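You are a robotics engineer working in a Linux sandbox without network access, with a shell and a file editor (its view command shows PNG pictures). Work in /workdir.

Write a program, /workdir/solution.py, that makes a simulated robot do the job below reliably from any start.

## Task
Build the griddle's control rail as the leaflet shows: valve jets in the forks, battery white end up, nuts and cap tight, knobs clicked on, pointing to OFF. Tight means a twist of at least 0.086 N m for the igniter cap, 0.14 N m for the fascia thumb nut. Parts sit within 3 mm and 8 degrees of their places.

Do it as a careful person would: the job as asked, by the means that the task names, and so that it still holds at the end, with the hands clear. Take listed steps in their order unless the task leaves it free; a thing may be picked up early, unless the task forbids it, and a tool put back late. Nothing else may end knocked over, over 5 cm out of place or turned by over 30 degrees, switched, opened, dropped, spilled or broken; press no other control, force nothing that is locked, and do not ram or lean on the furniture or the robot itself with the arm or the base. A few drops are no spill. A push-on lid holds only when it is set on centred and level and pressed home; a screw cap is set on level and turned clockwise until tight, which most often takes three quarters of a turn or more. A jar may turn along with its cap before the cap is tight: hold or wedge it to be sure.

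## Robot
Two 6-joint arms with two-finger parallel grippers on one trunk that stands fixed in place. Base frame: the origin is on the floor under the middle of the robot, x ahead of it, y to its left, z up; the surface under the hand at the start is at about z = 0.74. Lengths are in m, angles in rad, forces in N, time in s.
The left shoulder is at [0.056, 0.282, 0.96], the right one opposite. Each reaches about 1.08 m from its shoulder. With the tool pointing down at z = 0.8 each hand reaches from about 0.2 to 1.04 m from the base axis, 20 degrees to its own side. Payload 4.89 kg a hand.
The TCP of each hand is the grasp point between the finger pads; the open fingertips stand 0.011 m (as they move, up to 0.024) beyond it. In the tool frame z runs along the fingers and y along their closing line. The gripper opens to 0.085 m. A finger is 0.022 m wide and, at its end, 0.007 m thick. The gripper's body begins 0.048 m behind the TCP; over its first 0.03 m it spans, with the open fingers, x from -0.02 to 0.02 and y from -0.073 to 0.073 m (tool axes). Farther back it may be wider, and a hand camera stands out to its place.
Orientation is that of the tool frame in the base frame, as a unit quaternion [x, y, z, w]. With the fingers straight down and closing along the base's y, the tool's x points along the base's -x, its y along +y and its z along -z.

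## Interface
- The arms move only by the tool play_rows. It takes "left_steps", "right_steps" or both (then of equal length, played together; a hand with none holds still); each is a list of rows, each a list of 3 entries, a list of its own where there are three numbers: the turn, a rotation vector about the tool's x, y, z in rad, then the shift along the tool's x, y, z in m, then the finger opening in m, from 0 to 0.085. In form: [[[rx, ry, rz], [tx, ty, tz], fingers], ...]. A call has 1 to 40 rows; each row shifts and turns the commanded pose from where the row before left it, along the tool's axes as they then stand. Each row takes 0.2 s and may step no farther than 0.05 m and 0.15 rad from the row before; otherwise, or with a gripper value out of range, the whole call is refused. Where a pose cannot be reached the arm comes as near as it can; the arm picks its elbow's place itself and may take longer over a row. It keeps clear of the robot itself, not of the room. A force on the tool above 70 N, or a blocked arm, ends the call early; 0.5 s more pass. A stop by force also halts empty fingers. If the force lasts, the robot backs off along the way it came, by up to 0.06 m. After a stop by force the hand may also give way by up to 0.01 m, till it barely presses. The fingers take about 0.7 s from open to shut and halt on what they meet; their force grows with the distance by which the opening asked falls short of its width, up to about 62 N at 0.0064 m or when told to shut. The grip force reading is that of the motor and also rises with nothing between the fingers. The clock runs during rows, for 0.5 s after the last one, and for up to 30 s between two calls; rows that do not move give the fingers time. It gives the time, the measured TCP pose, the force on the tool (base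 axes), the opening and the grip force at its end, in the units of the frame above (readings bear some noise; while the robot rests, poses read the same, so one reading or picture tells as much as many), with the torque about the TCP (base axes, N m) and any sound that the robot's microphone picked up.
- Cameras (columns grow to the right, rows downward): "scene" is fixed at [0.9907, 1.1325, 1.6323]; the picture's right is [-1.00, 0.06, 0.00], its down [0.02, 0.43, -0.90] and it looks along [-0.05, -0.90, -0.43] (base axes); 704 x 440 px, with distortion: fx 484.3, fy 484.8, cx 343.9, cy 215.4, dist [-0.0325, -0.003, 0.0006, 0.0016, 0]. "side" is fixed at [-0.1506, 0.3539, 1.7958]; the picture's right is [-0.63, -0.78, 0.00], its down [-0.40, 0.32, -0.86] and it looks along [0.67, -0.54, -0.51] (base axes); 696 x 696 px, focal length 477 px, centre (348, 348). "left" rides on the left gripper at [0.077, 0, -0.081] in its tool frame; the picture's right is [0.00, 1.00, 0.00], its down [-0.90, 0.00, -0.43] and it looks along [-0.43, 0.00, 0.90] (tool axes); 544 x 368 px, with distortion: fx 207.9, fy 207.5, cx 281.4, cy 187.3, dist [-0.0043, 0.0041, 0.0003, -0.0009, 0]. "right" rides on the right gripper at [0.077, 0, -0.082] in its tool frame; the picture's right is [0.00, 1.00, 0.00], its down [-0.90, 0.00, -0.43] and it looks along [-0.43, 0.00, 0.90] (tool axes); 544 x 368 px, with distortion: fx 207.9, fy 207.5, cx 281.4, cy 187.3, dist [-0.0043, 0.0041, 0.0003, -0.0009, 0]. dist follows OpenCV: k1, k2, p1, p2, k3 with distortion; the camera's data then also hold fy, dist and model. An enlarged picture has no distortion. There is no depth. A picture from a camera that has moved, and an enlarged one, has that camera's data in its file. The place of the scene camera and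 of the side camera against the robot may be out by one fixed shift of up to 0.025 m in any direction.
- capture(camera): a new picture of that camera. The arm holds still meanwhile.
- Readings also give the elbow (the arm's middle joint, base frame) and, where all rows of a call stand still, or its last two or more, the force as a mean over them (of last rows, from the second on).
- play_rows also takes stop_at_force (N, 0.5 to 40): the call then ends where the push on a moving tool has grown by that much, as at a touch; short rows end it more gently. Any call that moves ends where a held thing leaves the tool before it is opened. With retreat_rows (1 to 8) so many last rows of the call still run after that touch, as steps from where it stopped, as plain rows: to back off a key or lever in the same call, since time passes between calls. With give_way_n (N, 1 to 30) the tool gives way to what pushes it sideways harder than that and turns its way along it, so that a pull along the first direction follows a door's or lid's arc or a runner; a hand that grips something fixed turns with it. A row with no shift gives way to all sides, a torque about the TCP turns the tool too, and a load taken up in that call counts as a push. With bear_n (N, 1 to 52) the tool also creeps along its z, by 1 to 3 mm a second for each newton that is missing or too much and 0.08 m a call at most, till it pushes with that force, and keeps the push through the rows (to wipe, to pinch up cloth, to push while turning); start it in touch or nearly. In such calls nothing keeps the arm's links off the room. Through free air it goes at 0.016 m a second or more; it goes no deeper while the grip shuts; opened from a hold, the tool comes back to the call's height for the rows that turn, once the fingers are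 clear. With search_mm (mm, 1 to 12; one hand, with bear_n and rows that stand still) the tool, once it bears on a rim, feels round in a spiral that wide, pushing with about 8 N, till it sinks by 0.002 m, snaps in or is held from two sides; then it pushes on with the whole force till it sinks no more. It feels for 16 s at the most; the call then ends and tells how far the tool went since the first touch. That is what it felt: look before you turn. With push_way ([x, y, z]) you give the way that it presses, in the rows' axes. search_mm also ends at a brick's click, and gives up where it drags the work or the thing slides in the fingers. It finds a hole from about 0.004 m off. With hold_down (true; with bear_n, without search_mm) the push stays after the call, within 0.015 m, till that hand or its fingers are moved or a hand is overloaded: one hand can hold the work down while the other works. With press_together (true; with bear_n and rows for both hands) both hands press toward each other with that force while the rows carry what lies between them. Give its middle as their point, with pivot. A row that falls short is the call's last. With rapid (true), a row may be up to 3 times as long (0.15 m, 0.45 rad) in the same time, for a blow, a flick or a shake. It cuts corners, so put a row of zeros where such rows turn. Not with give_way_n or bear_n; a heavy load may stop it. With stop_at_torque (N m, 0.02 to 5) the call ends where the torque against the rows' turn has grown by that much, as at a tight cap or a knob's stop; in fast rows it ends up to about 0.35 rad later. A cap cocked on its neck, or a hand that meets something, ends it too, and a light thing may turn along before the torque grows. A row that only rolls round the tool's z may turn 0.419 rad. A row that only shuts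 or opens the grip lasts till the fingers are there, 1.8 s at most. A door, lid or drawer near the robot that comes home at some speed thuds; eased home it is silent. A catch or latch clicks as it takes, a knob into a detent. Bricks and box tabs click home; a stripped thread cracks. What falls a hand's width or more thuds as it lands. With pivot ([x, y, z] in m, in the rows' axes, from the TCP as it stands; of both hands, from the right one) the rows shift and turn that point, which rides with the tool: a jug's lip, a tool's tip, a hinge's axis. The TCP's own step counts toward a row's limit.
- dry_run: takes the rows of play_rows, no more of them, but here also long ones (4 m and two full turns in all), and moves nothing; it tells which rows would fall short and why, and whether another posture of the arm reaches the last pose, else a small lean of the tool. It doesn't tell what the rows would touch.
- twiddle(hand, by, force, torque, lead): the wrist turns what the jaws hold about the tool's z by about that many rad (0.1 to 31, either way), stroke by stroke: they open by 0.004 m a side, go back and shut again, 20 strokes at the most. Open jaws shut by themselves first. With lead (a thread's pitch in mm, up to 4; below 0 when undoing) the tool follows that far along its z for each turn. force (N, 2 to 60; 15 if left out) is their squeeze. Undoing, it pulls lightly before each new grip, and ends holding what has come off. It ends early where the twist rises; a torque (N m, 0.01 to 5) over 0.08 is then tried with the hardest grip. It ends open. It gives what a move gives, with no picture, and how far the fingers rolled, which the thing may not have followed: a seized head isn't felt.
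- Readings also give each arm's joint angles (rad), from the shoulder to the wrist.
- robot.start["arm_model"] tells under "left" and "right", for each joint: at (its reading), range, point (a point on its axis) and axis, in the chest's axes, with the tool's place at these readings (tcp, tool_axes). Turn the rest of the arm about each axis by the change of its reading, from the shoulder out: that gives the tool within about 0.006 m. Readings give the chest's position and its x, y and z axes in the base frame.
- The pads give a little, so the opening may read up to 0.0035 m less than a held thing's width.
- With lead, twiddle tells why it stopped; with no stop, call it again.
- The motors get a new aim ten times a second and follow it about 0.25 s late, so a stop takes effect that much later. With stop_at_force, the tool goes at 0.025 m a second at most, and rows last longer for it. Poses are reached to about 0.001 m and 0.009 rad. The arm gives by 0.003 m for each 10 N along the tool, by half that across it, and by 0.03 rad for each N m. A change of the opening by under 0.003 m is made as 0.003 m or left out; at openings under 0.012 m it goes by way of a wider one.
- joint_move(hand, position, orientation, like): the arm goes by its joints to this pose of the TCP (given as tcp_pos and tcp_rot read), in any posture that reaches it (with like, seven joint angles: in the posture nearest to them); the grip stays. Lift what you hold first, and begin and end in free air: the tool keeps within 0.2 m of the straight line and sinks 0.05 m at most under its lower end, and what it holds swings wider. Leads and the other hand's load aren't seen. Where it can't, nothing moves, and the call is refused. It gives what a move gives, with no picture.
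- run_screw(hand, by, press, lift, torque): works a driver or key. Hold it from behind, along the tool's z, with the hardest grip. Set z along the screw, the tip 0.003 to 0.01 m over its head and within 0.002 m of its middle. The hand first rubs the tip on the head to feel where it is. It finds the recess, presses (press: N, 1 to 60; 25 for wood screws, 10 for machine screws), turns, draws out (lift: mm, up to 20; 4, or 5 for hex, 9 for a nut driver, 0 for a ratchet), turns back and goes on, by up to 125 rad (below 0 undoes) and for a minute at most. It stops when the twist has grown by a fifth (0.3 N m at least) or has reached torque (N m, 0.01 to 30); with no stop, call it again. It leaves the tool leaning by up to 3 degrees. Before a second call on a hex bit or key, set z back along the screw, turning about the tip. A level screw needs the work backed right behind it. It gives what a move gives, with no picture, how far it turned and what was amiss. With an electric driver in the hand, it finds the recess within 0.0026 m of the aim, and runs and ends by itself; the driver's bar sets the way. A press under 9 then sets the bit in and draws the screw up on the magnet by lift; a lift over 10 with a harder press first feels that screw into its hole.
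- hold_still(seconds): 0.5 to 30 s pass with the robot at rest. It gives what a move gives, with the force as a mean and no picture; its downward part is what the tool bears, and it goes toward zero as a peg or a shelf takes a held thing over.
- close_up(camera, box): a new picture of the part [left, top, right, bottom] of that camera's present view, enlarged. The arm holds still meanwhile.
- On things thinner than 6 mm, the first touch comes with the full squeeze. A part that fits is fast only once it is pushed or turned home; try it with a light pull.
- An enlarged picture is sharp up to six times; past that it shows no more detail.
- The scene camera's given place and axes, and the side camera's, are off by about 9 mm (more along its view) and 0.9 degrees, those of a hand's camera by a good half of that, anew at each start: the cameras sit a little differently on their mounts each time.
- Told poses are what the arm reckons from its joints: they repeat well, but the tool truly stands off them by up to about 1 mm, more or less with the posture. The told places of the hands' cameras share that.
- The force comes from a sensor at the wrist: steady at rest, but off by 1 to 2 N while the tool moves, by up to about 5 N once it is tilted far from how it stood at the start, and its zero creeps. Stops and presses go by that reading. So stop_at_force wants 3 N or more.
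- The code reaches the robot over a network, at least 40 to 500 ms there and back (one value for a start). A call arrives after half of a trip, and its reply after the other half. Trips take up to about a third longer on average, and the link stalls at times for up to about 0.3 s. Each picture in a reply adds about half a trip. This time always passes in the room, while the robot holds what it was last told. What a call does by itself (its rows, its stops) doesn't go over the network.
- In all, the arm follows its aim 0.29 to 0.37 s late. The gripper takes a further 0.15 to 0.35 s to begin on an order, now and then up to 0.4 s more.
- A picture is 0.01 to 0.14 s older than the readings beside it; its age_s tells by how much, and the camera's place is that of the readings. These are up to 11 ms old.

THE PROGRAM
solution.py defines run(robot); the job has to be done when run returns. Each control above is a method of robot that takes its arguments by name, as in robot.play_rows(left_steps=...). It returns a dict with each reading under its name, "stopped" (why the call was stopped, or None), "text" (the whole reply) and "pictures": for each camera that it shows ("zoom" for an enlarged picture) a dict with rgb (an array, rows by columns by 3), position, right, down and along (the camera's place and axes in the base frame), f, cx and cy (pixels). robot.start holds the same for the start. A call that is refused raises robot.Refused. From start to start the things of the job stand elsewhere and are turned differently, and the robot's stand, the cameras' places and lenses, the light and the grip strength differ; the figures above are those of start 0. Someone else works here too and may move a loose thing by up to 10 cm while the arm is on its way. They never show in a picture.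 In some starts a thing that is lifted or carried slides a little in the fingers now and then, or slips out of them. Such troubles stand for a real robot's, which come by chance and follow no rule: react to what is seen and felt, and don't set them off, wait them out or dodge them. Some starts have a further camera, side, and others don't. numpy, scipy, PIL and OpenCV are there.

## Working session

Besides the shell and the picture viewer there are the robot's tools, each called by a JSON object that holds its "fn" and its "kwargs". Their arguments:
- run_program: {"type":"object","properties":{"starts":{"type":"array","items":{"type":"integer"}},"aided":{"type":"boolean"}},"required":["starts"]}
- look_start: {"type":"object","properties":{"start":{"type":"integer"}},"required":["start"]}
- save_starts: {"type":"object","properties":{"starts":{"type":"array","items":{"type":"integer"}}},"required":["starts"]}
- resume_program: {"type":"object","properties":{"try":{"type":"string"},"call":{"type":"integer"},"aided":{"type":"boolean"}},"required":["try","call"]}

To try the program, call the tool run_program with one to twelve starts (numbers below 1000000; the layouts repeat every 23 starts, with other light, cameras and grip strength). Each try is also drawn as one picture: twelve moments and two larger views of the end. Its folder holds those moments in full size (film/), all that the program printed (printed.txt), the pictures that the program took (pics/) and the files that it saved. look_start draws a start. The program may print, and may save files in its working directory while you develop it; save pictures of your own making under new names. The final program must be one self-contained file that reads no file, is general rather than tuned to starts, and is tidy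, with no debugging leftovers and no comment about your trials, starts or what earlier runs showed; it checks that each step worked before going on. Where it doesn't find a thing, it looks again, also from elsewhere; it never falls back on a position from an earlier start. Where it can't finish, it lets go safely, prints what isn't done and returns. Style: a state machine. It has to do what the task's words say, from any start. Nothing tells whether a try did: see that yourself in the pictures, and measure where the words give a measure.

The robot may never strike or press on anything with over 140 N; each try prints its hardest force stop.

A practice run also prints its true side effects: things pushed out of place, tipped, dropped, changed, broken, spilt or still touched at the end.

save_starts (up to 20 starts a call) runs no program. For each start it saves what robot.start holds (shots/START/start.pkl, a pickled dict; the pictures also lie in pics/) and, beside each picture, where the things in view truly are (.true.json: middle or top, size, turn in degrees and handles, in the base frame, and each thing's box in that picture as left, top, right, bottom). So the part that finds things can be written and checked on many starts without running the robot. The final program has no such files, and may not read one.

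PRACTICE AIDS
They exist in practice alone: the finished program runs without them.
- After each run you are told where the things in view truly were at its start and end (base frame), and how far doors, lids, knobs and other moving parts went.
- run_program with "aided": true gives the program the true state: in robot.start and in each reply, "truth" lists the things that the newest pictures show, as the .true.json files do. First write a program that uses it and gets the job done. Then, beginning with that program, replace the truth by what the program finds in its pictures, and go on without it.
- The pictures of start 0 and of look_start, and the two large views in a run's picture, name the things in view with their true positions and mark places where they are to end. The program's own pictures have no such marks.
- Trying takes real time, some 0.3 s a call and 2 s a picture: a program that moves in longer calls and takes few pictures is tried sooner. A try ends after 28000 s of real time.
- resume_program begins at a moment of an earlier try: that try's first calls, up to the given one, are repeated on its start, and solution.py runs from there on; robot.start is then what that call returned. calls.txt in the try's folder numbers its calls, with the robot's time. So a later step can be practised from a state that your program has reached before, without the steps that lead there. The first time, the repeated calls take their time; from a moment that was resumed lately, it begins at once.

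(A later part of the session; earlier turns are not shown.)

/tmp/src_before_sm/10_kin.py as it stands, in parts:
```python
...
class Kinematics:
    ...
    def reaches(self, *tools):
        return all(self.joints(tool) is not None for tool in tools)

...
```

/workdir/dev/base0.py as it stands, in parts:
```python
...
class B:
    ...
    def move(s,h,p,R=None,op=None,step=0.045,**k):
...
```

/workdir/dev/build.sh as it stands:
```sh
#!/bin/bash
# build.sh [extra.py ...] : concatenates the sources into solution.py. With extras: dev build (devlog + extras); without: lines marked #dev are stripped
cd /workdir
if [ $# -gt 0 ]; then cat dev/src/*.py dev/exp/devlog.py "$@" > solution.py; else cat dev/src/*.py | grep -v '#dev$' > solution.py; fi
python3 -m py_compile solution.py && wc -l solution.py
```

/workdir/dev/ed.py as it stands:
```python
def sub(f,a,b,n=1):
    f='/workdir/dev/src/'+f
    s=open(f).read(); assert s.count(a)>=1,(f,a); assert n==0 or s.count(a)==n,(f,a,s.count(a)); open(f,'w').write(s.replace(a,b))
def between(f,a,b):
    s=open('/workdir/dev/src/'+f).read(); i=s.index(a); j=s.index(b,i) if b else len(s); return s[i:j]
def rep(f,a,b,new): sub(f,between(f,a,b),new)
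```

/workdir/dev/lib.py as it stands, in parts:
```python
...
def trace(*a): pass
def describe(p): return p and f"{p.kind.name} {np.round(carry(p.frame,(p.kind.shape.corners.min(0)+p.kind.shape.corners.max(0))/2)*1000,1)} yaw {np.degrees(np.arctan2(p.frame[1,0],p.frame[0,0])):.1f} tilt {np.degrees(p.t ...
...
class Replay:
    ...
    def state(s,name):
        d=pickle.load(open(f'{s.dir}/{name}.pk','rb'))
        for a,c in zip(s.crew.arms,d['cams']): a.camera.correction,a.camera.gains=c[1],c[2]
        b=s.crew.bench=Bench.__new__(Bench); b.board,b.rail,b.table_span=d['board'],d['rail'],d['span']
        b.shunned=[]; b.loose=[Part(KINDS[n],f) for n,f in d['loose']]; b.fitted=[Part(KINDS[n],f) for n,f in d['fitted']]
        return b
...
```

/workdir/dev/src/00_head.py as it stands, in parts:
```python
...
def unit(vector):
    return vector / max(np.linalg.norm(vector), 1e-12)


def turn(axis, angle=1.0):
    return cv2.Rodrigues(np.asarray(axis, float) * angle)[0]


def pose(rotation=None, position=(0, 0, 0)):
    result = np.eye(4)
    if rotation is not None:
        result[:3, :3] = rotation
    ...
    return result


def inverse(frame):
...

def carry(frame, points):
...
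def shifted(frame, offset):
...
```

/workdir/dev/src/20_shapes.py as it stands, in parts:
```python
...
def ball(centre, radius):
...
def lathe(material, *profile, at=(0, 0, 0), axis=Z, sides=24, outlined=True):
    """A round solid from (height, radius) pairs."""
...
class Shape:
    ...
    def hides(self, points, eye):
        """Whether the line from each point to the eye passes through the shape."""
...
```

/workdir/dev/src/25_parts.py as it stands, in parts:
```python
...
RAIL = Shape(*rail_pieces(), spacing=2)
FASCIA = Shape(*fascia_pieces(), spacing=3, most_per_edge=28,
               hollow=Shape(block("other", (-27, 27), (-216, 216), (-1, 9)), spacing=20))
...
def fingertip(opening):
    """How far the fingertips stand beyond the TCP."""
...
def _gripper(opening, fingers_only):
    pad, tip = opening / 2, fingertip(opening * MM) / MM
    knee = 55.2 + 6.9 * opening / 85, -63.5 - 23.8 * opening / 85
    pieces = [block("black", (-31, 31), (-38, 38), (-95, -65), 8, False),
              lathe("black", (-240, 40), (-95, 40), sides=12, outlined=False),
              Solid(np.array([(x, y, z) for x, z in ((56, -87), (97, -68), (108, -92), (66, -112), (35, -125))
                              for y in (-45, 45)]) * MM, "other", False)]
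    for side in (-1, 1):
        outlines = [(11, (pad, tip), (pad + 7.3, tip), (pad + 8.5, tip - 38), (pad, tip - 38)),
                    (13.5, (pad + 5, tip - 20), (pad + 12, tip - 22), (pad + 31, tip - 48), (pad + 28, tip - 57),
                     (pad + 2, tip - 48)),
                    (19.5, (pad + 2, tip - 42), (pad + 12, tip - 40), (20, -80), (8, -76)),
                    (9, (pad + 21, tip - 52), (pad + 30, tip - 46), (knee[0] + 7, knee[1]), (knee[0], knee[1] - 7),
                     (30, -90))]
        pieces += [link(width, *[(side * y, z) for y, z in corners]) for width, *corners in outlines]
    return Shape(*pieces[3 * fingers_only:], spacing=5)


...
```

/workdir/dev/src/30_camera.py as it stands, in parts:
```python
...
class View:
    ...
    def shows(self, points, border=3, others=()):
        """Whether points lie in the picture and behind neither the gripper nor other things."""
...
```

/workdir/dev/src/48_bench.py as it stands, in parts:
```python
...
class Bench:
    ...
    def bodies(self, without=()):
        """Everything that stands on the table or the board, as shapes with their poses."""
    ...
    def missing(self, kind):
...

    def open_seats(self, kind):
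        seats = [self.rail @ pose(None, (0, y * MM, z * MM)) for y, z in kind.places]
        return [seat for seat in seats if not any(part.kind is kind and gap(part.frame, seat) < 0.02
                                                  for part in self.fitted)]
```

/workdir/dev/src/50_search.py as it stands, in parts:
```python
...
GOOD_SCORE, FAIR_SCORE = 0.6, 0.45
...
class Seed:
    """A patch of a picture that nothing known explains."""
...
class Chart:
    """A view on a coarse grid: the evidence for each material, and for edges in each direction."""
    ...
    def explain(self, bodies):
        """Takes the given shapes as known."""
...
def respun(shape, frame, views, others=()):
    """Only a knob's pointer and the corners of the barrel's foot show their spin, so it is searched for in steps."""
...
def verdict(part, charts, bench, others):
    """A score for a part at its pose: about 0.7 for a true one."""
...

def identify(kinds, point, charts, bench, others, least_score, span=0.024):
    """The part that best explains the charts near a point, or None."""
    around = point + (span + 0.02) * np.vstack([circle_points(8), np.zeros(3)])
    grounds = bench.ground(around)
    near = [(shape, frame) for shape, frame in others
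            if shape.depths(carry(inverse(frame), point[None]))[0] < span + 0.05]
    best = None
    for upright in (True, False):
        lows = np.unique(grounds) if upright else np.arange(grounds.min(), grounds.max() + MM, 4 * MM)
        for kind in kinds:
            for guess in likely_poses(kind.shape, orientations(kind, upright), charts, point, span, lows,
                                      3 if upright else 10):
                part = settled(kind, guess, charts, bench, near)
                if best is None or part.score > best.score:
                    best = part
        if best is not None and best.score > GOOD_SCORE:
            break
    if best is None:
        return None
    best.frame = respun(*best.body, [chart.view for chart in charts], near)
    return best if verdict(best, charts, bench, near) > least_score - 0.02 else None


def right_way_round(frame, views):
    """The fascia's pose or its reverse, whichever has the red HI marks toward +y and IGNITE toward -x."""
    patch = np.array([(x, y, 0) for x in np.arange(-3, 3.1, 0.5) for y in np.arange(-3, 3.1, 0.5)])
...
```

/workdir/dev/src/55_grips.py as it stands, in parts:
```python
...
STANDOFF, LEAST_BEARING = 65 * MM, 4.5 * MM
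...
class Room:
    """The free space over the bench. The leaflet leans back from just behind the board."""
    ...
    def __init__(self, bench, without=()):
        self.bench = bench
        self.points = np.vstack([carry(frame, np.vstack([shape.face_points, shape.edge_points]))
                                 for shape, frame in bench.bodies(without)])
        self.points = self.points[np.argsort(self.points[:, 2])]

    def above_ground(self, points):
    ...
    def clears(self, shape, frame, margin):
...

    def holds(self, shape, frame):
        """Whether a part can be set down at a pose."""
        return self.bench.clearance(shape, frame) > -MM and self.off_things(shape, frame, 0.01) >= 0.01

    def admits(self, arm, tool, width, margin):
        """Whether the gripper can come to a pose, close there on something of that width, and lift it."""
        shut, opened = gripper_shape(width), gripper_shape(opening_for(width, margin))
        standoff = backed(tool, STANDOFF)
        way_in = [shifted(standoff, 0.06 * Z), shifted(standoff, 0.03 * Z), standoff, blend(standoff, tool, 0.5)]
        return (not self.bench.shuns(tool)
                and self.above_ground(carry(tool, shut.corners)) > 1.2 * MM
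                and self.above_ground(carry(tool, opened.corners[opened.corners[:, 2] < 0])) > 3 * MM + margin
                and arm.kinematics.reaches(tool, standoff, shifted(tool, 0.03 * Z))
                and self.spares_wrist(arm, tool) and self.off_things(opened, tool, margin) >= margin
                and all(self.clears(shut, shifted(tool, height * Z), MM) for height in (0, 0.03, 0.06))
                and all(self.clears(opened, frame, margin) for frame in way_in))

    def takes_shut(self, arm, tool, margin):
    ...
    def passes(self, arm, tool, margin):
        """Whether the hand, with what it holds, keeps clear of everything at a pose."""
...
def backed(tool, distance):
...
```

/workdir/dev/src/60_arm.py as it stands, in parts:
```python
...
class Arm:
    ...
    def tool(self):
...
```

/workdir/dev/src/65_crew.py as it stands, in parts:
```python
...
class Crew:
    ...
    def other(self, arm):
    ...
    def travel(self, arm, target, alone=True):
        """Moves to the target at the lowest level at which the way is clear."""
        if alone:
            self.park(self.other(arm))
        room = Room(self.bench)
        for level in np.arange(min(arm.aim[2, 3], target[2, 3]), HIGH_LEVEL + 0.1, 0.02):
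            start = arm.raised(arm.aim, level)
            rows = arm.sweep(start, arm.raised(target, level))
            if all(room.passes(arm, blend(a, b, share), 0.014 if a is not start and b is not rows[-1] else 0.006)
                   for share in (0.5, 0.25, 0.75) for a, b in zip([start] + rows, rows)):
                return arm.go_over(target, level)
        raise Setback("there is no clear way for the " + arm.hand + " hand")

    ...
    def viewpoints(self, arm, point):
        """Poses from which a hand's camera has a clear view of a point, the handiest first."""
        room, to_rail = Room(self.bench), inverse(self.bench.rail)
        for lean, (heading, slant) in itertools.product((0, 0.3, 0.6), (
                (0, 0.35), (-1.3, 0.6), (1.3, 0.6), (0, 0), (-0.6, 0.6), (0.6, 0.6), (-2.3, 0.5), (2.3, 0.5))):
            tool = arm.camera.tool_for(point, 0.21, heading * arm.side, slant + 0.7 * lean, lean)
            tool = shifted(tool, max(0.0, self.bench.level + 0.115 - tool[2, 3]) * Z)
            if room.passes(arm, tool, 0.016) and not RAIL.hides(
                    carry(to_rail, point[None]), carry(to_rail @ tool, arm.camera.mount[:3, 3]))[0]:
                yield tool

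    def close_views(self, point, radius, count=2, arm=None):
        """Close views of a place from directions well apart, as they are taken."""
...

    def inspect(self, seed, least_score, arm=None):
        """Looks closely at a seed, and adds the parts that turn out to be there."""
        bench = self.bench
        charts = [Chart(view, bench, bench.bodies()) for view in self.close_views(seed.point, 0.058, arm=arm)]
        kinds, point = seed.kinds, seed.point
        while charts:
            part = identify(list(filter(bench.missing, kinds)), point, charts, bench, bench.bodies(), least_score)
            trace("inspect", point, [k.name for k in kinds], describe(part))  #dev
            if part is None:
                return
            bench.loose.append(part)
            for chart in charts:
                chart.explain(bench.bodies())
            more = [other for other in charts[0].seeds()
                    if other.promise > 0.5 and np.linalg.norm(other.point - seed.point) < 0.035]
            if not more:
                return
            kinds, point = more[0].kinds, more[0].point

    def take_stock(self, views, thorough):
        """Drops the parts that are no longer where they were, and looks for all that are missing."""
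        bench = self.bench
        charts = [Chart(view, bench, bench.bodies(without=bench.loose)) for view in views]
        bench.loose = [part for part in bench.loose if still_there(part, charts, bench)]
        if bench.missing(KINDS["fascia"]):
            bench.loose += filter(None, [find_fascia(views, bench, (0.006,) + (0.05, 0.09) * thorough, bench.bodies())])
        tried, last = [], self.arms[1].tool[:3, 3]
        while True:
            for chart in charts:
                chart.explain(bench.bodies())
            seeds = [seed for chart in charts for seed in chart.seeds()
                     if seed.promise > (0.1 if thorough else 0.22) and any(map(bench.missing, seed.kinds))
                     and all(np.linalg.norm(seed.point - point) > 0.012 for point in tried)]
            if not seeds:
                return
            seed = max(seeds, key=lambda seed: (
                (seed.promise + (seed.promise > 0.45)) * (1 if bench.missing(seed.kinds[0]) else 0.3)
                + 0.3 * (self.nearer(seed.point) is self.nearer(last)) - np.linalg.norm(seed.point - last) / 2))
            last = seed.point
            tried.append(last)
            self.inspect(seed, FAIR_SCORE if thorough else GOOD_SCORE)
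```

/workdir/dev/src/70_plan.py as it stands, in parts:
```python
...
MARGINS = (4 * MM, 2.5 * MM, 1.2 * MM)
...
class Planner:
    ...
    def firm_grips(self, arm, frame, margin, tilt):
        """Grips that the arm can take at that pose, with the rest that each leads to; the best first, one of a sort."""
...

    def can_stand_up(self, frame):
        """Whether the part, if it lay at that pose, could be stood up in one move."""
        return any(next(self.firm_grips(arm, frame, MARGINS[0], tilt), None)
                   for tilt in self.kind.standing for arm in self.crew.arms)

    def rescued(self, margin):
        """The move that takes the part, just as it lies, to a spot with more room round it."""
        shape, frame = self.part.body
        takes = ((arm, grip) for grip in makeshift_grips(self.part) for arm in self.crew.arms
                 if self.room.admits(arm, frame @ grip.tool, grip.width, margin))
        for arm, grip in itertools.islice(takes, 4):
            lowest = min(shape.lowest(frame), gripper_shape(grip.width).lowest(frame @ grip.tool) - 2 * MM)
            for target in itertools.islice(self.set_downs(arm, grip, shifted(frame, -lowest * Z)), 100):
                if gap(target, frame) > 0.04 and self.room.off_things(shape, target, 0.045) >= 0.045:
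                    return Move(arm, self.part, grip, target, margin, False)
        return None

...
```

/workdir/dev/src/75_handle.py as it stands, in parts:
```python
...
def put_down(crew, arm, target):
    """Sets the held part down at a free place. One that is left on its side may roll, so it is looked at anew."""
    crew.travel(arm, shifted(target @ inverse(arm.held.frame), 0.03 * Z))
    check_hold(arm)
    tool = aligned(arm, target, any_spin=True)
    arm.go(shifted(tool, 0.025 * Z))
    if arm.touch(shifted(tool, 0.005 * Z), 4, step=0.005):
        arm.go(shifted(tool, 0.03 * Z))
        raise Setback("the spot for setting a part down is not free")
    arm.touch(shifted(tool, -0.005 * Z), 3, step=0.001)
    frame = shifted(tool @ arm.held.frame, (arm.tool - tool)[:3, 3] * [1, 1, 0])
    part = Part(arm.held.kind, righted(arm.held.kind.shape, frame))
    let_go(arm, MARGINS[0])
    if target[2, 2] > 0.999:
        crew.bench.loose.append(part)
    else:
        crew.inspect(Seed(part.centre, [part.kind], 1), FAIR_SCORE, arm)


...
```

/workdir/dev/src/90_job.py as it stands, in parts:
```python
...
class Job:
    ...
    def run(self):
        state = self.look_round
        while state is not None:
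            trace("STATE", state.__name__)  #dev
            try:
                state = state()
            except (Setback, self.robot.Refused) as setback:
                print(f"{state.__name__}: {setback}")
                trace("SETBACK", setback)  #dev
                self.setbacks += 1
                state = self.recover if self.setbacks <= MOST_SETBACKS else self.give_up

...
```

```bash
cd /workdir/dev; cat _o.py; cat lg.sh; sed -n 1,120p lib.py
```

```text
"""planner against dropped parts: _o.py SEED COUNT"""
exec(open('_m.py').read().split("if __name__=='__main__'")[0])
import collections
@functools.cache
def stable(kind):
    sh=kind.shape; hull=ConvexHull(sh.corners); out={}
    for eq,tri in zip(hull.equations,hull.simplices):
        P=hull.points[tri]; foot=sh.centre-(eq[:3]@sh.centre+eq[3])*eq[:3]
        w=np.linalg.lstsq(np.vstack([P.T,np.ones(3)*0.01]),np.r_[foot,0.01],rcond=None)[0]
        if w.min()>-1e-3: out[tuple(eq[:3].round(3))]=1
    groups=collections.defaultdict(list)
    for n in out: groups[round(np.degrees(np.arccos(np.clip(-n[2],-1,1)))/8) if not kind.name=='valve' else tuple(np.round(np.array(n)*2))].append(np.array(n))
    return list(groups.values())
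def stage(n,kind,rng):
    crew=synth(n); b=crew.bench; rest=None
    for k in KINDS.values():
        ps=[p for p in b.loose if p.kind is k]; rng.shuffle(ps); seats=b.open_seats(k); rng.shuffle(seats)
        cnt=len(ps) if k is not kind else rng.integers(len(ps))
        for p,s in list(zip(ps,seats))[:cnt]: b.loose.remove(p); b.fitted.append(Part(k,s))
        if k is kind:
            part=ps[cnt]
            for p,s in list(zip(ps,seats))[cnt+1:]: b.loose.remove(p); b.fitted.append(Part(k,s))
            return crew,part,seats[cnt]
def case(seed):
    rng=np.random.default_rng(seed)
    kind=KINDS[rng.choice(['barrel']+['valve']*5+['nut']*2+['battery','cap']+['knob']*5)]; n=int(rng.integers(23))
    crew,part,seat=stage(n,kind,rng); b=crew.bench; room=Room(b,[part]); c0=part.centre
    for _ in range(200):
        g=stable(kind); g=g[rng.integers(len(g))]; R=turn(Z,rng.uniform(0,6.3))@swing(unit(g[rng.integers(len(g))]),-Z)
        s=0 if rng.random()<0.6 else rng.random(); xy=c0+s*(seat[:3,3]-c0)+rng.normal(0,0.02+0.02*(s>0),3)
        f=pose(R,xy-R@kind.shape.centre); f=shifted(f,-b.clearance(kind.shape,f)*Z)
        on=b.on_board(carry(f,kind.shape.corners))
        if on.all()==on.any() and room.off_things(kind.shape,f,0.001)>0 and b.on_table(xy[None],-0.01)[0] and room.above_ground(carry(f,kind.shape.corners))>-0.013 and not RAIL.contains(carry(inverse(b.rail),np.array([[xy[0],xy[1],.752+.027]])))[0]: break
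    part.frame=f; return n,crew,part
if __name__=='__main__':
  bad=0; seeds=range(int(sys.argv[1]),int(sys.argv[1])+int(sys.argv[2])) if sys.argv[1]!='-' else list(map(int,sys.argv[2:]))
  for seed in seeds:
    n,crew,part=case(seed); b=crew.bench; d=describe(part); rel=(carry(inverse(b.rail),part.centre)*1000).round(); t=time.time(); out=''; ok=False
    for i in range(6):
        try: m=plan_step(crew,part.kind)
        except Setback: break
        out+=f" {m.part.kind.name[:3]}{m.arm.hand[0]}{np.degrees([lean_of(m.part.frame@m.grip.tool),lean_of(m.target@m.grip.tool)]).round().astype(int)}"
        m.part.frame=righted(m.part.kind.shape,m.target)
        if m.final: ok=True; break
    if not ok or sys.argv[1]=='-' or time.time()-t>60: bad+=not ok; print(seed,'ok' if ok else 'FAIL',n,d,rel,out,f'{time.time()-t:.0f}s',flush=True)
  print('failed',bad,'of',len(seeds))
#!/bin/bash
# lg.sh RUN FROM_REGEX [N] [WIDTH]: filtered log
awk -v p="$2" '$0~p{f=1} f' /workdir/runs/$1/log.txt | grep -v '^\[[0-9]*\]    [.*]' | grep -v 'STATE\|SAVED\|truth' | sed 's/; the commanded pose.*//; s/, .push_way.: \[[^]]*\]//; s/head pan, tilt: \[[^]]*\]//; s/the force on the tool changed by as much as was asked/touch/; s/array//g' | tr -s ' ' | cut -c1-${4:-330} | head -${3:-60}
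"""dev helpers: loads the sources into this namespace"""
import glob as _g, pickle, time, sys
for _f in sorted(_g.glob('/workdir/dev/src/*.py')):
    exec(compile(open(_f).read(), _f, 'exec'))
np.set_printoptions(precision=4, suppress=True, linewidth=160)
def load(n):
    d=pickle.load(open(f'/workdir/data/{n}.pkl','rb')); s=d['start']
    cams={h:Camera(s['pictures'][h],pose(Rotation.from_quat(s[h+'_tcp_rot']).as_matrix(),s[h+'_tcp_pos'])) for h in HANDS}
    for v in d['views']: v['view']=View(v['picture'],cams[v['hand']],v['opening'])
    d['cams']=cams
    return d
def tile(ims,cols,out='/tmp/m.png',scale=1.0,labels=None):
    ims=[cv2.resize(np.ascontiguousarray(i),None,fx=scale,fy=scale,interpolation=cv2.INTER_AREA if scale<1 else cv2.INTER_CUBIC) for i in ims]
    H=max(i.shape[0] for i in ims);W=max(i.shape[1] for i in ims)
    o=np.zeros(((len(ims)+cols-1)//cols*H,cols*W,3),np.uint8)
    for k,i in enumerate(ims):
        if labels: cv2.putText(i,str(labels[k]),(3,14),0,0.45,(255,255,0),1)
        o[k//cols*H:k//cols*H+i.shape[0],k%cols*W:k%cols*W+i.shape[1]]=i
    cv2.imwrite(out,o[:,:,::-1])
def overlay(view,items,zoom=1,others=()):
    im=cv2.resize(view.rgb,None,fx=zoom,fy=zoom,interpolation=cv2.INTER_CUBIC) if zoom!=1 else view.rgb.copy()
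    for shape,frame in items:
        e=Edges.of(shape,frame,view,others).seek(0.7*MM)
        for p,s in zip((e.pixels+0.5)*zoom-0.5,e.support()):
            cv2.circle(im,tuple(np.round(p*16).astype(int)),16,(0,255,0) if s>0.5 else (255,0,255),-1,cv2.LINE_AA,4)
    return im
def load_cal(n):
    d=load(n); q,cal=pickle.load(open('/workdir/data/cal.pk','rb'))
    for h in HANDS: d['cams'][h].correction=cal[n,h]
    return d
def hulls(view,shape,frame,im=None):
    im=view.rgb.copy() if im is None else im
    for s in shape.solids:
        p,z=view.project(carry(frame,s.corners))
        if z.min()>0.005: cv2.polylines(im,[cv2.convexHull(np.round(p).astype(np.int32))],True,(0,255,0),1)
    return im
def load2(n):
    d=load(n); cal=pickle.load(open('/workdir/data/cal2.pk','rb'))
    for h in HANDS: _,d['cams'][h].correction,d['cams'][h].gains=cal[n,h]
    d['rail']=pose(None,[*cal[n,'right'][0][:2,3],0.752]); return d
def tw(a,b): return np.r_[np.degrees(turn_between(a,b)),1000*(b[:3,3]-a[:3,3])].round(2)
def trace(*a): pass
def describe(p): return p and f"{p.kind.name} {np.round(carry(p.frame,(p.kind.shape.corners.min(0)+p.kind.shape.corners.max(0))/2)*1000,1)} yaw {np.degrees(np.arctan2(p.frame[1,0],p.frame[0,0])):.1f} tilt {np.degrees(p.tilt):.1f} s {p.score:.2f}"
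import json as _json
def snap(*a): pass
def run_views(run,state):
    """views of a run's zoom pictures (in order), with the calibration of a saved state"""
    s=pickle.load(open(state,'rb')); cams=[]
    for c in s['cams']:
        cam=Camera.__new__(Camera); cam.mount,cam.correction,cam.gains,cam.focal,cam.middle,cam.size=c; cams.append(cam)
    return s,cams,sorted(_g.glob(f'/workdir/runs/{run}/pics/*_zoom.png'))
def view_of(path,cam,opening):
    j=_json.load(open(path[:-4]+'.json')); j['rgb']=cv2.imread(path)[...,::-1]; return View(j,cam,opening)
def run_pics(run,state='state1.pk'):
    """{call number: (path, camera)} of a run's zoom pictures, and the state"""
    s,cams,paths=run_views(run,f'/workdir/runs/{run}/{state}')
    log=[l for l in open(f'/workdir/runs/{run}/log.txt')]; out={}; k=0; w={'l':.085,'r':.085}
    import re
    for l in log:
        m=re.match(r'\[(\d+)\]    [.>] \S+ ([lr]) .* w ([\d.]+)',l)
        if m: w[m[2]]=float(m[3])
        m=re.match(r'\[(\d+)\]    \* close_up (\w+)',l)
        if m: out[int(m[1])]=(paths[k],cams[m[2]=='right'],w[m[2][0]]); k+=1
    return (lambda n: view_of(*out[n])),s
def keep(*a,**k): pass
def kept(path):
    d=pickle.load(open(path,'rb')); cam=Camera.__new__(Camera); cam.mount,cam.correction,cam.gains,cam.focal,cam.middle,cam.size=d['cam']; T=d['told']
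    d['view']=View(dict(rgb=cv2.imdecode(d['png'],1),right=T[:3,0],down=T[:3,1],along=T[:3,2],position=T[:3,3],f=d['focal'],cx=d['middle'][0]+.5,cy=d['middle'][1]+.5),cam,d['opening']); return d
import re as _re, os as _os
class Replay:
    """the zoom pictures of a run as views, by call number"""
    def __init__(s,run):
        s.dir=f'/workdir/runs/{run}'; n=int(run.split('start')[1])
        st=pickle.load(open(s.dir+'/start.pk' if _os.path.exists(s.dir+'/start.pk') else f'/workdir/shots/{n}/start.pkl','rb'))
        class R: start=st
        s.crew=Crew(R); s.cams={a.hand:a.camera for a in s.crew.arms}
        paths=sorted(_g.glob(s.dir+'/pics/*_zoom.png'),key=lambda p:int(_os.path.basename(p).split('_')[0])); s.shots={}; k=0; w={'l':.085,'r':.085}
        s.log=open(s.dir+'/log.txt').read().splitlines()
        for l in s.log:
            m=_re.match(r'\[(\d+)\]    [.>] \S+ ([lr]) .* w ([\d.]+)',l)
            if m: w[m[2]]=float(m[3])
            m=_re.match(r'\[(\d+)\]    \* close_up (\w+)',l)
            if m and k<len(paths): s.shots[int(m[1])]=(paths[k],s.cams[m[2]],w[m[2][0]]); k+=1
    def __call__(s,a,b=None): return view_of(*s.shots[a]) if b is None else [s(n) for n in s.shots if a<=n<=b]
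    def state(s,name):
        d=pickle.load(open(f'{s.dir}/{name}.pk','rb'))
        for a,c in zip(s.crew.arms,d['cams']): a.camera.correction,a.camera.gains=c[1],c[2]
        b=s.crew.bench=Bench.__new__(Bench); b.board,b.rail,b.table_span=d['board'],d['rail'],d['span']
        b.shunned=[]; b.loose=[Part(KINDS[n],f) for n,f in d['loose']]; b.fitted=[Part(KINDS[n],f) for n,f in d['fitted']]
        return b
def truth_of(*a): pass
NAMES={'gas valve':'valve','igniter barrel':'barrel','control fascia':'fascia','fascia thumb nut':'nut','igniter battery':'battery','igniter cap':'cap','burner knob':'knob'}
def first_survey(run):
    """calibrated first survey of a run: replay, bench, views, truth (cached)"""
    r=Replay(run); path=r.dir+'/cal.pk'; calls=list(r.shots); sv=[r(n) for n in calls[:5]]
    if not _os.path.exists(path):
        board=find_board(sv,TABLE_LEVEL)
        for c in r.cams.values(): balance(c,sv,board)
        board,rail=calibrate(board,board,sv,(16,12,9,6,4,3)); out=[]
        g=[r(n) for n in calls[5:19]]
        for h in ('right','left'): out.append(measure_camera(board,rail,[v for v in g+sv if v.camera is r.cams[h]]))
        rail=flattened(blend(out[0][1],out[1][1],0.5),(out[0][1][2,3]+out[1][1][2,3])/2)
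        b=Bench(flattened(blend(out[0][0],out[1][0],0.5),rail[2,3]),rail,sv)
        pickle.dump(dict(board=b.board,rail=b.rail,span=b.table_span,loose=[],fitted=[],cams=[(0,r.cams[h].correction,r.cams[h].gains) for h in HANDS]),open(path,'wb'))
    b=r.state('cal')
    T=eval(next(l for l in r.log if ' truth [' in l).split(' truth ')[1])
    return r,b,sv,[(NAMES[t[0]],np.array(t[1]),t[3]) for t in T if t[0] in NAMES]
```

```bash
cd /workdir/dev; cp -r src src_026; cat > /tmp/e.py <<'EOF'
import sys; sys.path.insert(0,'/workdir/dev')
from ed import *
# 1a
sub('50_search.py','''    best.frame = respun(*best.body, [chart.view for chart in charts], near)
    return best if verdict(best, charts, bench, near) > least_score - 0.02 else None
''','''    best.frame = respun(*best.body, [chart.view for chart in charts], near)
    if not best.kind.period:  # a round part's frame gets a level y axis, along which the fingers can close
        best.frame = best.frame @ pose(turn(Z, np.arctan2(best.frame[2, 1], best.frame[2, 0])))
    best.score = verdict(best, charts, bench, near) + 0.02
    return best if best.score > FAIR_SCORE else None
''')
sub('50_search.py','def identify(kinds, point, charts, bench, others, least_score, span=0.024):','def identify(kinds, point, charts, bench, others, span=0.024):')
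# 1b
rep('70_plan.py','    def can_stand_up(self, frame):','    def rescued(','''    def can_stand_up(self, frame):
        """Whether the part, if it lay at about that pose, could be stood up in one move."""
        return all(any(next(self.firm_grips(arm, shifted(frame, offset), MARGINS[0], tilt), None)
                       for tilt in self.kind.standing for arm in self.crew.arms)
                   for offset in (0.008 * (X + Y), -0.008 * (X + Y)))

''')
# 1c
sub('55_grips.py','''        self.bench = bench
        self.points = np.vstack([carry(frame, np.vstack([shape.face_points, shape.edge_points]))
                                 for shape, frame in bench.bodies(without)])
''','''        self.bench = bench
        self.screens = [(shape, inverse(frame)) for shape, frame in bench.bodies(without) if shape in (RAIL, FASCIA)]
        self.points = np.vstack([carry(frame, np.vstack([shape.face_points, shape.edge_points]))
                                 for shape, frame in bench.bodies(without)])
''')
sub('55_grips.py','''    def holds(self, shape, frame):''','''    def shows(self, arm, tool, point):
        """Whether the rail and the fascia leave the hand's camera a clear view of a point."""
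        eye = carry(tool, arm.camera.mount[:3, 3])
        points = ball(point + 0.02 * unit(eye - point), 0.008)
        return all(shape.hides(carry(back, points), carry(back, eye)).mean() < 0.2 for shape, back in self.screens)

    def holds(self, shape, frame):''')
sub('55_grips.py','''        """Whether the gripper can come to a pose, close there on something of that width, and lift it."""''',
'''        """Whether the gripper can come to a pose, see and close on something of that width there, and lift it."""''')
sub('55_grips.py','''        standoff = backed(tool, STANDOFF)
        way_in''','''        standoff, lifted, tips = backed(tool, STANDOFF), shifted(tool, 0.03 * Z), carry(tool, fingertip(width) * Z)
        way_in''')
sub('55_grips.py','reaches(tool, standoff, shifted(tool, 0.03 * Z))','reaches(tool, standoff, lifted)')
sub('55_grips.py','''                and all(self.clears(opened, frame, margin) for frame in way_in))''','''                and all(self.clears(opened, frame, margin) for frame in way_in)
                and self.shows(arm, standoff, tips) and self.shows(arm, lifted, tips + 0.03 * Z))''')
sub('65_crew.py','room, to_rail = Room(self.bench), inverse(self.bench.rail)','room = Room(self.bench)')
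sub('65_crew.py','''            if room.passes(arm, tool, 0.016) and not RAIL.hides(
                    carry(to_rail, point[None]), carry(to_rail @ tool, arm.camera.mount[:3, 3]))[0]:
''','''            if room.passes(arm, tool, 0.016) and room.shows(arm, tool, point):
''')
# 1d
rep('65_crew.py','    def inspect(self','    def take_stock','''    def inspect(self, seed, arm=None):
        """Looks closely at a seed, and adds the parts that clearly are there. Returns a doubtful one, or None."""
        bench = self.bench
        charts = [Chart(view, bench, bench.bodies()) for view in self.close_views(seed.point, 0.058, arm=arm)]
        seeds = [seed] if charts else []
        while seeds:
            part = identify(list(filter(bench.missing, seeds[0].kinds)), seeds[0].point, charts, bench, bench.bodies())
            trace("inspect", seeds[0].point, [k.name for k in seeds[0].kinds], describe(part))  #dev
            if part is None or part.score < GOOD_SCORE:
                return part
            bench.loose.append(part)
            for chart in charts:
                chart.explain(bench.bodies())
            seeds = [other for other in charts[0].seeds()
                     if other.promise > 0.5 and np.linalg.norm(other.point - seed.point) < 0.035]
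        return None

''')
sub('65_crew.py','tried, last = [], self.arms[1].tool[:3, 3]','tried, doubtful, last = [], [], self.arms[1].tool[:3, 3]')
sub('65_crew.py','''            if not seeds:
                return
            seed = max''','''            if not seeds:
                break
            seed = max''')
sub('65_crew.py','''            self.inspect(seed, FAIR_SCORE if thorough else GOOD_SCORE)
''','''            doubtful += filter(None, [self.inspect(seed)])
        if thorough:
            bench.admit(doubtful)
''')
sub('48_bench.py','''    def open_seats(self, kind):''','''    def admit(self, doubtful):
        """Makes up for missing parts with the likeliest of some doubtful ones; a failed grip there counts against one."""
        def likelihood(part):
            return part.score - 0.05 * sum(np.linalg.norm(tool[:3, 3] - part.centre) < 0.04 for tool in self.shunned)

        for part in sorted(doubtful, key=likelihood, reverse=True):
            if self.missing(part.kind) and all(np.linalg.norm(part.centre - other.centre) > 0.012 for other in self.loose):
                self.loose.append(part)

    def open_seats(self, kind):''')
sub('75_handle.py','''        crew.inspect(Seed(part.centre, [part.kind], 1), FAIR_SCORE, arm)''','''        crew.bench.admit(filter(None, [crew.inspect(Seed(part.centre, [part.kind], 1), arm)]))''')
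# 2
sub('25_parts.py','lathe("black", (-240, 40), (-95, 40), sides=12, outlined=False)','lathe("black", (-240, 52), (-80, 52), sides=12, outlined=False)')
EOF
python3 /tmp/e.py; (python3 _n.py 0 1 2 3 4 5 6 7 8 9 10 11 > /tmp/n1.txt 2>&1 & python3 _n.py 12 13 14 15 16 17 18 19 20 21 22 > /tmp/n2.txt 2>&1; wait); cat /tmp/n1.txt /tmp/n2.txt
```

```text
0: barL valL valL valL> valR valL> valR fasR(11,11) nutR> nutR nutL batR capR knoR knoR knoR knoR | 7s worst 3s
1: barL valL valL valR valL> valR HAUL fasL(11,11) nutL nutR batR capR knoR knoR knoR> knoL knoR> knoL | 8s worst 3s
2: barR valL valL valR valL> valR fasR(11,11) nutR nutL batR capR knoR knoR knoR knoR | 1s worst 0s
3: barL valL> valR valL valL valL>(33,45) valL HAUL fasR(11,11) nutL> nutR nutL batR capR>(45,45) capR>(47,45) capR knoL knoR knoR knoR | 10s worst 5s
4: barL> barR valL valL valR valL> valR HAUL fasR(11,11) nutR! nutR batR capR knoR knoR knoR knoR | 5s worst 2s
5: barL valL valL valL valR fasL(11,11) nutL nutL>(30,60) nutR batR capR knoL knoR knoR knoR> knoL | 2s worst 1s
6: barR valL valR valL! valL>(15,15) valR HAUL fasR(11,11) nutR nutR batR capR knoR knoR knoR knoR | 3s worst 1s
7: barR valL valL valL> valR valR fasR(11,11) nutR> nutR nutR batR capR knoR knoR knoR knoR | 4s worst 2s
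8: barR valL> valR valR valL valL! fasR(11,11) nutR nutR batR capR>(45,45) capR>(45,45) capR knoR knoR knoR knoR | 4s worst 2s
9: barR valL! valL>(15,15) valR valL> valR valR HAUL fasR(11,11) nutR nutR> nutL batR capR knoR knoR knoR knoR> knoL | 3s worst 1s
10: barL> barR valR valR valL valL fasR(11,11) nutR nutR batR capR knoR knoR knoR knoR | 1s worst 0s
11: barL valR valL! valL valL HAUL fasR(11,11) nutL nutR batL>(45,45) batR capR knoR knoR knoR knoR> knoL | 3s worst 1s
12: barL valL valL valL! valR HAUL fasL(11,11) nutL> nutR nutL batR>(45,45) batR capL>(45,45) capL>(47,45) capL knoL knoR knoR knoR> knoL | 13s worst 4s
13: barL valR valL valL! valL>(15,15) valR HAUL fasL nutL nutR batR capR knoR knoR knoR> knoL knoR> knoL | 7s worst 3s
14: barL valL> valR valL valL valL HAUL fasL(11,11) nutL nutL>(21,15)! nutR>(30,60) nutR batL capR> capR>(45,45) capL knoL knoR knoR knoR>(49,43) knoR>(2,15) knoL | 30s worst 15s
15: barL> barR valL! valL valL> valR valL>(15,15) valR HAUL fasL(11,11) nutL nutR batR> batR>(45,45) batR capR knoR knoR knoR> knoL knoR> knoL | 7s worst 3s
16: barL valL valR valL valL>(45,45) valR fasR(11,11) nutL nutR batR capR>(45,45) capR>(47,45) capR knoR knoR knoR knoR | 4s worst 2s
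17: barL> barR valL valL valR valL> valR fasR(11,11) nutR nutR batR capR>(45,45) capR knoR knoR knoR knoR>(49,43) knoR(17,0) | 2s worst 0s
18: barL> barR valL valL> valR valR valL> valR HAUL fasR(11,11) nutR> nutR nutR> nutL batR capR knoR knoR knoR knoR> knoL | 3s worst 1s
19: barR valL valL> valR valR valL>(15,15) valR HAUL fasR(11,11) nutR nutR> nutL batR capR knoR knoR knoR knoR | 3s worst 2s
20: barL valL valL! valL> valR valL> valR knoR>(15,15) HAUL fasL nutL nutR batR capR knoR knoR knoR> knoL knoR> knoL | 8s worst 5s
21: barL> barR valL> valR valL! valR valL> valR HAUL fasR(11,11) nutR nutR> nutL batR>(45,45) batR capR knoR knoR knoR knoR> knoL | 2s worst 0s
22: barL valL valL valL> valR valL> valR HAUL fasL(11,11) nutR nutL> nutL>(30,60) nutL batR capR>(45,45) capR>(47,45) capR knoR knoR knoR> knoL knoR> knoL | 21s worst 13s
```

```bash
cd /workdir/runs; for d in 019* 02[0-6]*; do [ -f $d/log.txt ] && { echo "== $d $(grep -c . $d/log.txt) $(tail -1 $d/printed.txt | cut -c1-60)"; grep SETBACK $d/log.txt | cut -c1-120; }; done
```

```text
== 019_start1 811 The control rail is built.
== 019_start2 824 The control rail is built.
[91] SETBACK no loose barrel is known
[287] SETBACK no loose nut is known
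== 019_start3 1031 The control rail is built.
[281] SETBACK no loose nut is known
[298] SETBACK no loose nut is known
[321] SETBACK the nut is not where it was
[442] SETBACK the cap is not where it was
== 019_start4 892 Not done: barrel, valve, fascia, nut, battery, cap, knob
[119] SETBACK no loose barrel is known
[193] SETBACK no loose barrel is known
[255] SETBACK no loose barrel is known
[338] SETBACK no loose barrel is known
[405] SETBACK no loose barrel is known
[463] SETBACK no loose barrel is known
[521] SETBACK no loose barrel is known
[575] SETBACK no loose barrel is known
== 020_start4 836 Not done: nut, battery, cap, knob
[231] SETBACK the fascia is not where it was
[291] SETBACK the fingers met something on the way to the nut
[315] SETBACK the fingers met something on the way to the nut
[338] SETBACK the fingers met something on the way to the nut
[361] SETBACK the fingers met something on the way to the nut
[384] SETBACK the fingers met something on the way to the nut
[407] SETBACK the fingers met something on the way to the nut
[430] SETBACK the fingers met something on the way to the nut
[453] SETBACK the fingers met something on the way to the nut
== 020_start5 995 Not done: nut, battery, cap, knob
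[299] SETBACK the nut slipped from the fingers
[323] SETBACK no loose nut is known
[398] SETBACK no loose nut is known
[445] SETBACK no loose nut is known
[496] SETBACK no loose nut is known
[515] SETBACK the nut is not where it was
[554] SETBACK no loose nut is known
[601] SETBACK no loose nut is known
== 020_start6 769 The control rail is built.
== 020_start7 816 The control rail is built.
== 020_start8 694 Not done: nut, battery, cap, knob
[157] SETBACK the valve slipped from the fingers
[251] SETBACK there is no way to take a nut
[265] SETBACK there is no way to take a nut
[278] SETBACK there is no way to take a nut
[292] SETBACK there is no way to take a nut
[305] SETBACK there is no way to take a nut
[318] SETBACK there is no way to take a nut
[331] SETBACK there is no way to take a nut
[344] SETBACK there is no way to take a nut
== 020_start9 918 The control rail is built.
[425] SETBACK the knob is not where it was
[490] SETBACK the knob slipped from the fingers
== 022_start10 788 The control rail is built.
== 022_start11 1175 Not done: knob
[238] SETBACK the fascia slipped from the fingers
[476] SETBACK the knob slipped from the fingers
[495] SETBACK there is no way to take a knob
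[529] SETBACK the knob is not where it was
[563] SETBACK the knob is not where it was
[588] SETBACK the knob slipped from the fingers
[623] SETBACK the knob is not where it was
[657] SETBACK the knob is not where it was
[691] SETBACK the knob is not where it was
== 022_start12 977 The control rail is built.
[141] SETBACK the valve slipped from the fingers
[144] SETBACK the valve slipped from the fingers
[392] SETBACK the cap is not where it was
== 022_start13 931 The control rail is built.
[134] SETBACK the valve slipped from the fingers
[450] SETBACK the knob is not where it was
== 022_start14 1218 Not done: knob
[380] SETBACK the knob is not where it was
[483] SETBACK the knob is not where it was
[517] SETBACK the knob is not where it was
[551] SETBACK the knob is not where it was
[585] SETBACK the knob is not where it was
[620] SETBACK the knob is not where it was
[654] SETBACK the knob is not where it was
[688] SETBACK the knob is not where it was
[720] SETBACK moving parts about leads nowhere
== 022_start15 936 The control rail is built.
[97] SETBACK the barrel is not where it was
== 023_start17 785 The control rail is built.
== 023_start18 850 The control rail is built.
== 023_start19 838 Not done: fascia, nut, battery, cap, knob
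[257] SETBACK the fascia is not where it was
[294] SETBACK the fascia is not where it was
[393] SETBACK moving parts about leads nowhere
[407] SETBACK moving parts about leads nowhere
[420] SETBACK moving parts about leads nowhere
[433] SETBACK moving parts about leads nowhere
[446] SETBACK moving parts about leads nowhere
[459] SETBACK moving parts about leads nowhere
== 023_start20 835 The control rail is built.
== 023_start21 997 The control rail is built.
[155] SETBACK the barrel does not go into its place
== 023_start22 921 The control rail is built.
== 023_start39 779 The control rail is built.
== 024_start31 853 The control rail is built.
[122] SETBACK the valve slipped from the fingers
== 024_start34 818 The control rail is built.
[286] SETBACK the fingers did not close well on the nut
== 024_start36 834 Not done: valve, fascia, nut, battery, cap, knob
[121] SETBACK the fingers did not close well on the valve
[151] SETBACK the fingers did not close well on the valve
[177] SETBACK the valve slipped from the fingers
[265] SETBACK the valve is not where it was
[288] SETBACK there is no way to take a valve
[311] SETBACK the fingers met something on the way to the valve
[333] SETBACK there is no way to take a valve
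[357] SETBACK the valve is not where it was
[370] SETBACK no loose valve is known
[390] SETBACK the valve is not where it was
[410] SETBACK the valve is not where it was
== 024_start37 850 Not done: nut, battery, cap, knob
[99] SETBACK the barrel slipped from the fingers
[130] SETBACK no loose barrel is known
[318] SETBACK the left arm fell short of its aim
[335] SETBACK the left arm fell short of its aim
[353] SETBACK the left arm fell short of its aim
[370] SETBACK the left arm fell short of its aim
[387] SETBACK the left arm fell short of its aim
[404] SETBACK the left arm fell short of its aim
[421] SETBACK the left arm fell short of its aim
[438] SETBACK the left arm fell short of its aim
== 024_start42 1467 Not done: knob
[422] SETBACK the knob is not seen in its place
[480] SETBACK the knob does not go into its place
[549] SETBACK the knob does not go into its place
[622] SETBACK the knob does not go into its place
[697] SETBACK the knob does not go into its place
[772] SETBACK the knob does not go into its place
[841] SETBACK the knob does not go into its place
[873] SETBACK the fingers did not close well on the knob
== 024_start46 930 The control rail is built.
[253] SETBACK the spot for setting a part down is not free
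[343] SETBACK the nut is not where it was
== 024_start50 979 The control rail is built.
[103] SETBACK the barrel slipped from the fingers
[294] SETBACK the nut slipped from the fingers
[451] SETBACK the knob slipped from the fingers
[520] SETBACK the knob slipped from the fingers
== 024_start51 782 The control rail is built.
== 025_start42 30 
== 026_start30 819 The control rail is built.
[181] SETBACK the valve slipped from the fingers
== 026_start32 849 The control rail is built.
== 026_start36 923 The control rail is built.
[309] SETBACK the nut slipped from the fingers
== 026_start37 1193 The control rail is built.
[160] SETBACK the valve slipped from the fingers
[320] SETBACK the left arm fell short of its aim
[605] SETBACK the fingers did not close well on the knob
== 026_start38 909 The control rail is built.
[456] SETBACK the fingers did not close well on the knob
== 026_start41 979 The control rail is built.
[393] SETBACK the cap is not where it was
[512] SETBACK the spot for setting a part down is not free
== 026_start42 877 The control rail is built.
[122] SETBACK the valve slipped from the fingers
== 026_start45 1024 Not done: nut, battery, cap, knob
[352] SETBACK the nut is not seen between the fingers
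[411] SETBACK the nut is not seen between the fingers
[432] SETBACK there is no way to take a nut
[486] SETBACK the nut is not seen between the fingers
[519] SETBACK the fingers did not close well on the nut
[537] SETBACK there is no way to take a nut
[573] SETBACK the nut is not seen between the fingers
[608] SETBACK the nut is not where it was
```

```bash
cd /workdir/dev; cat > /tmp/e.py <<'EOF'
import sys; sys.path.insert(0,'/workdir/dev')
from ed import *
sub('90_job.py','''            except (Setback, self.robot.Refused) as setback:
                print(f"{state.__name__}: {setback}")
                trace("SETBACK", setback)  #dev
''','''            except Exception as setback:  # a refused call or a picture that fits nothing counts as one too
                print(f"{state.__name__}: {setback}")
                trace("SETBACK", setback if isinstance(setback, Setback) else "UNEXPECTED " + __import__("traceback").format_exc())  #dev
''')
sub('90_job.py','''            except (Setback, self.robot.Refused) as setback:
                print(f"give_up''','''            except Exception as setback:
                print(f"give_up''')
EOF
python3 /tmp/e.py; ./build.sh dev/exp/none.py
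```

```text
2781 solution.py
```

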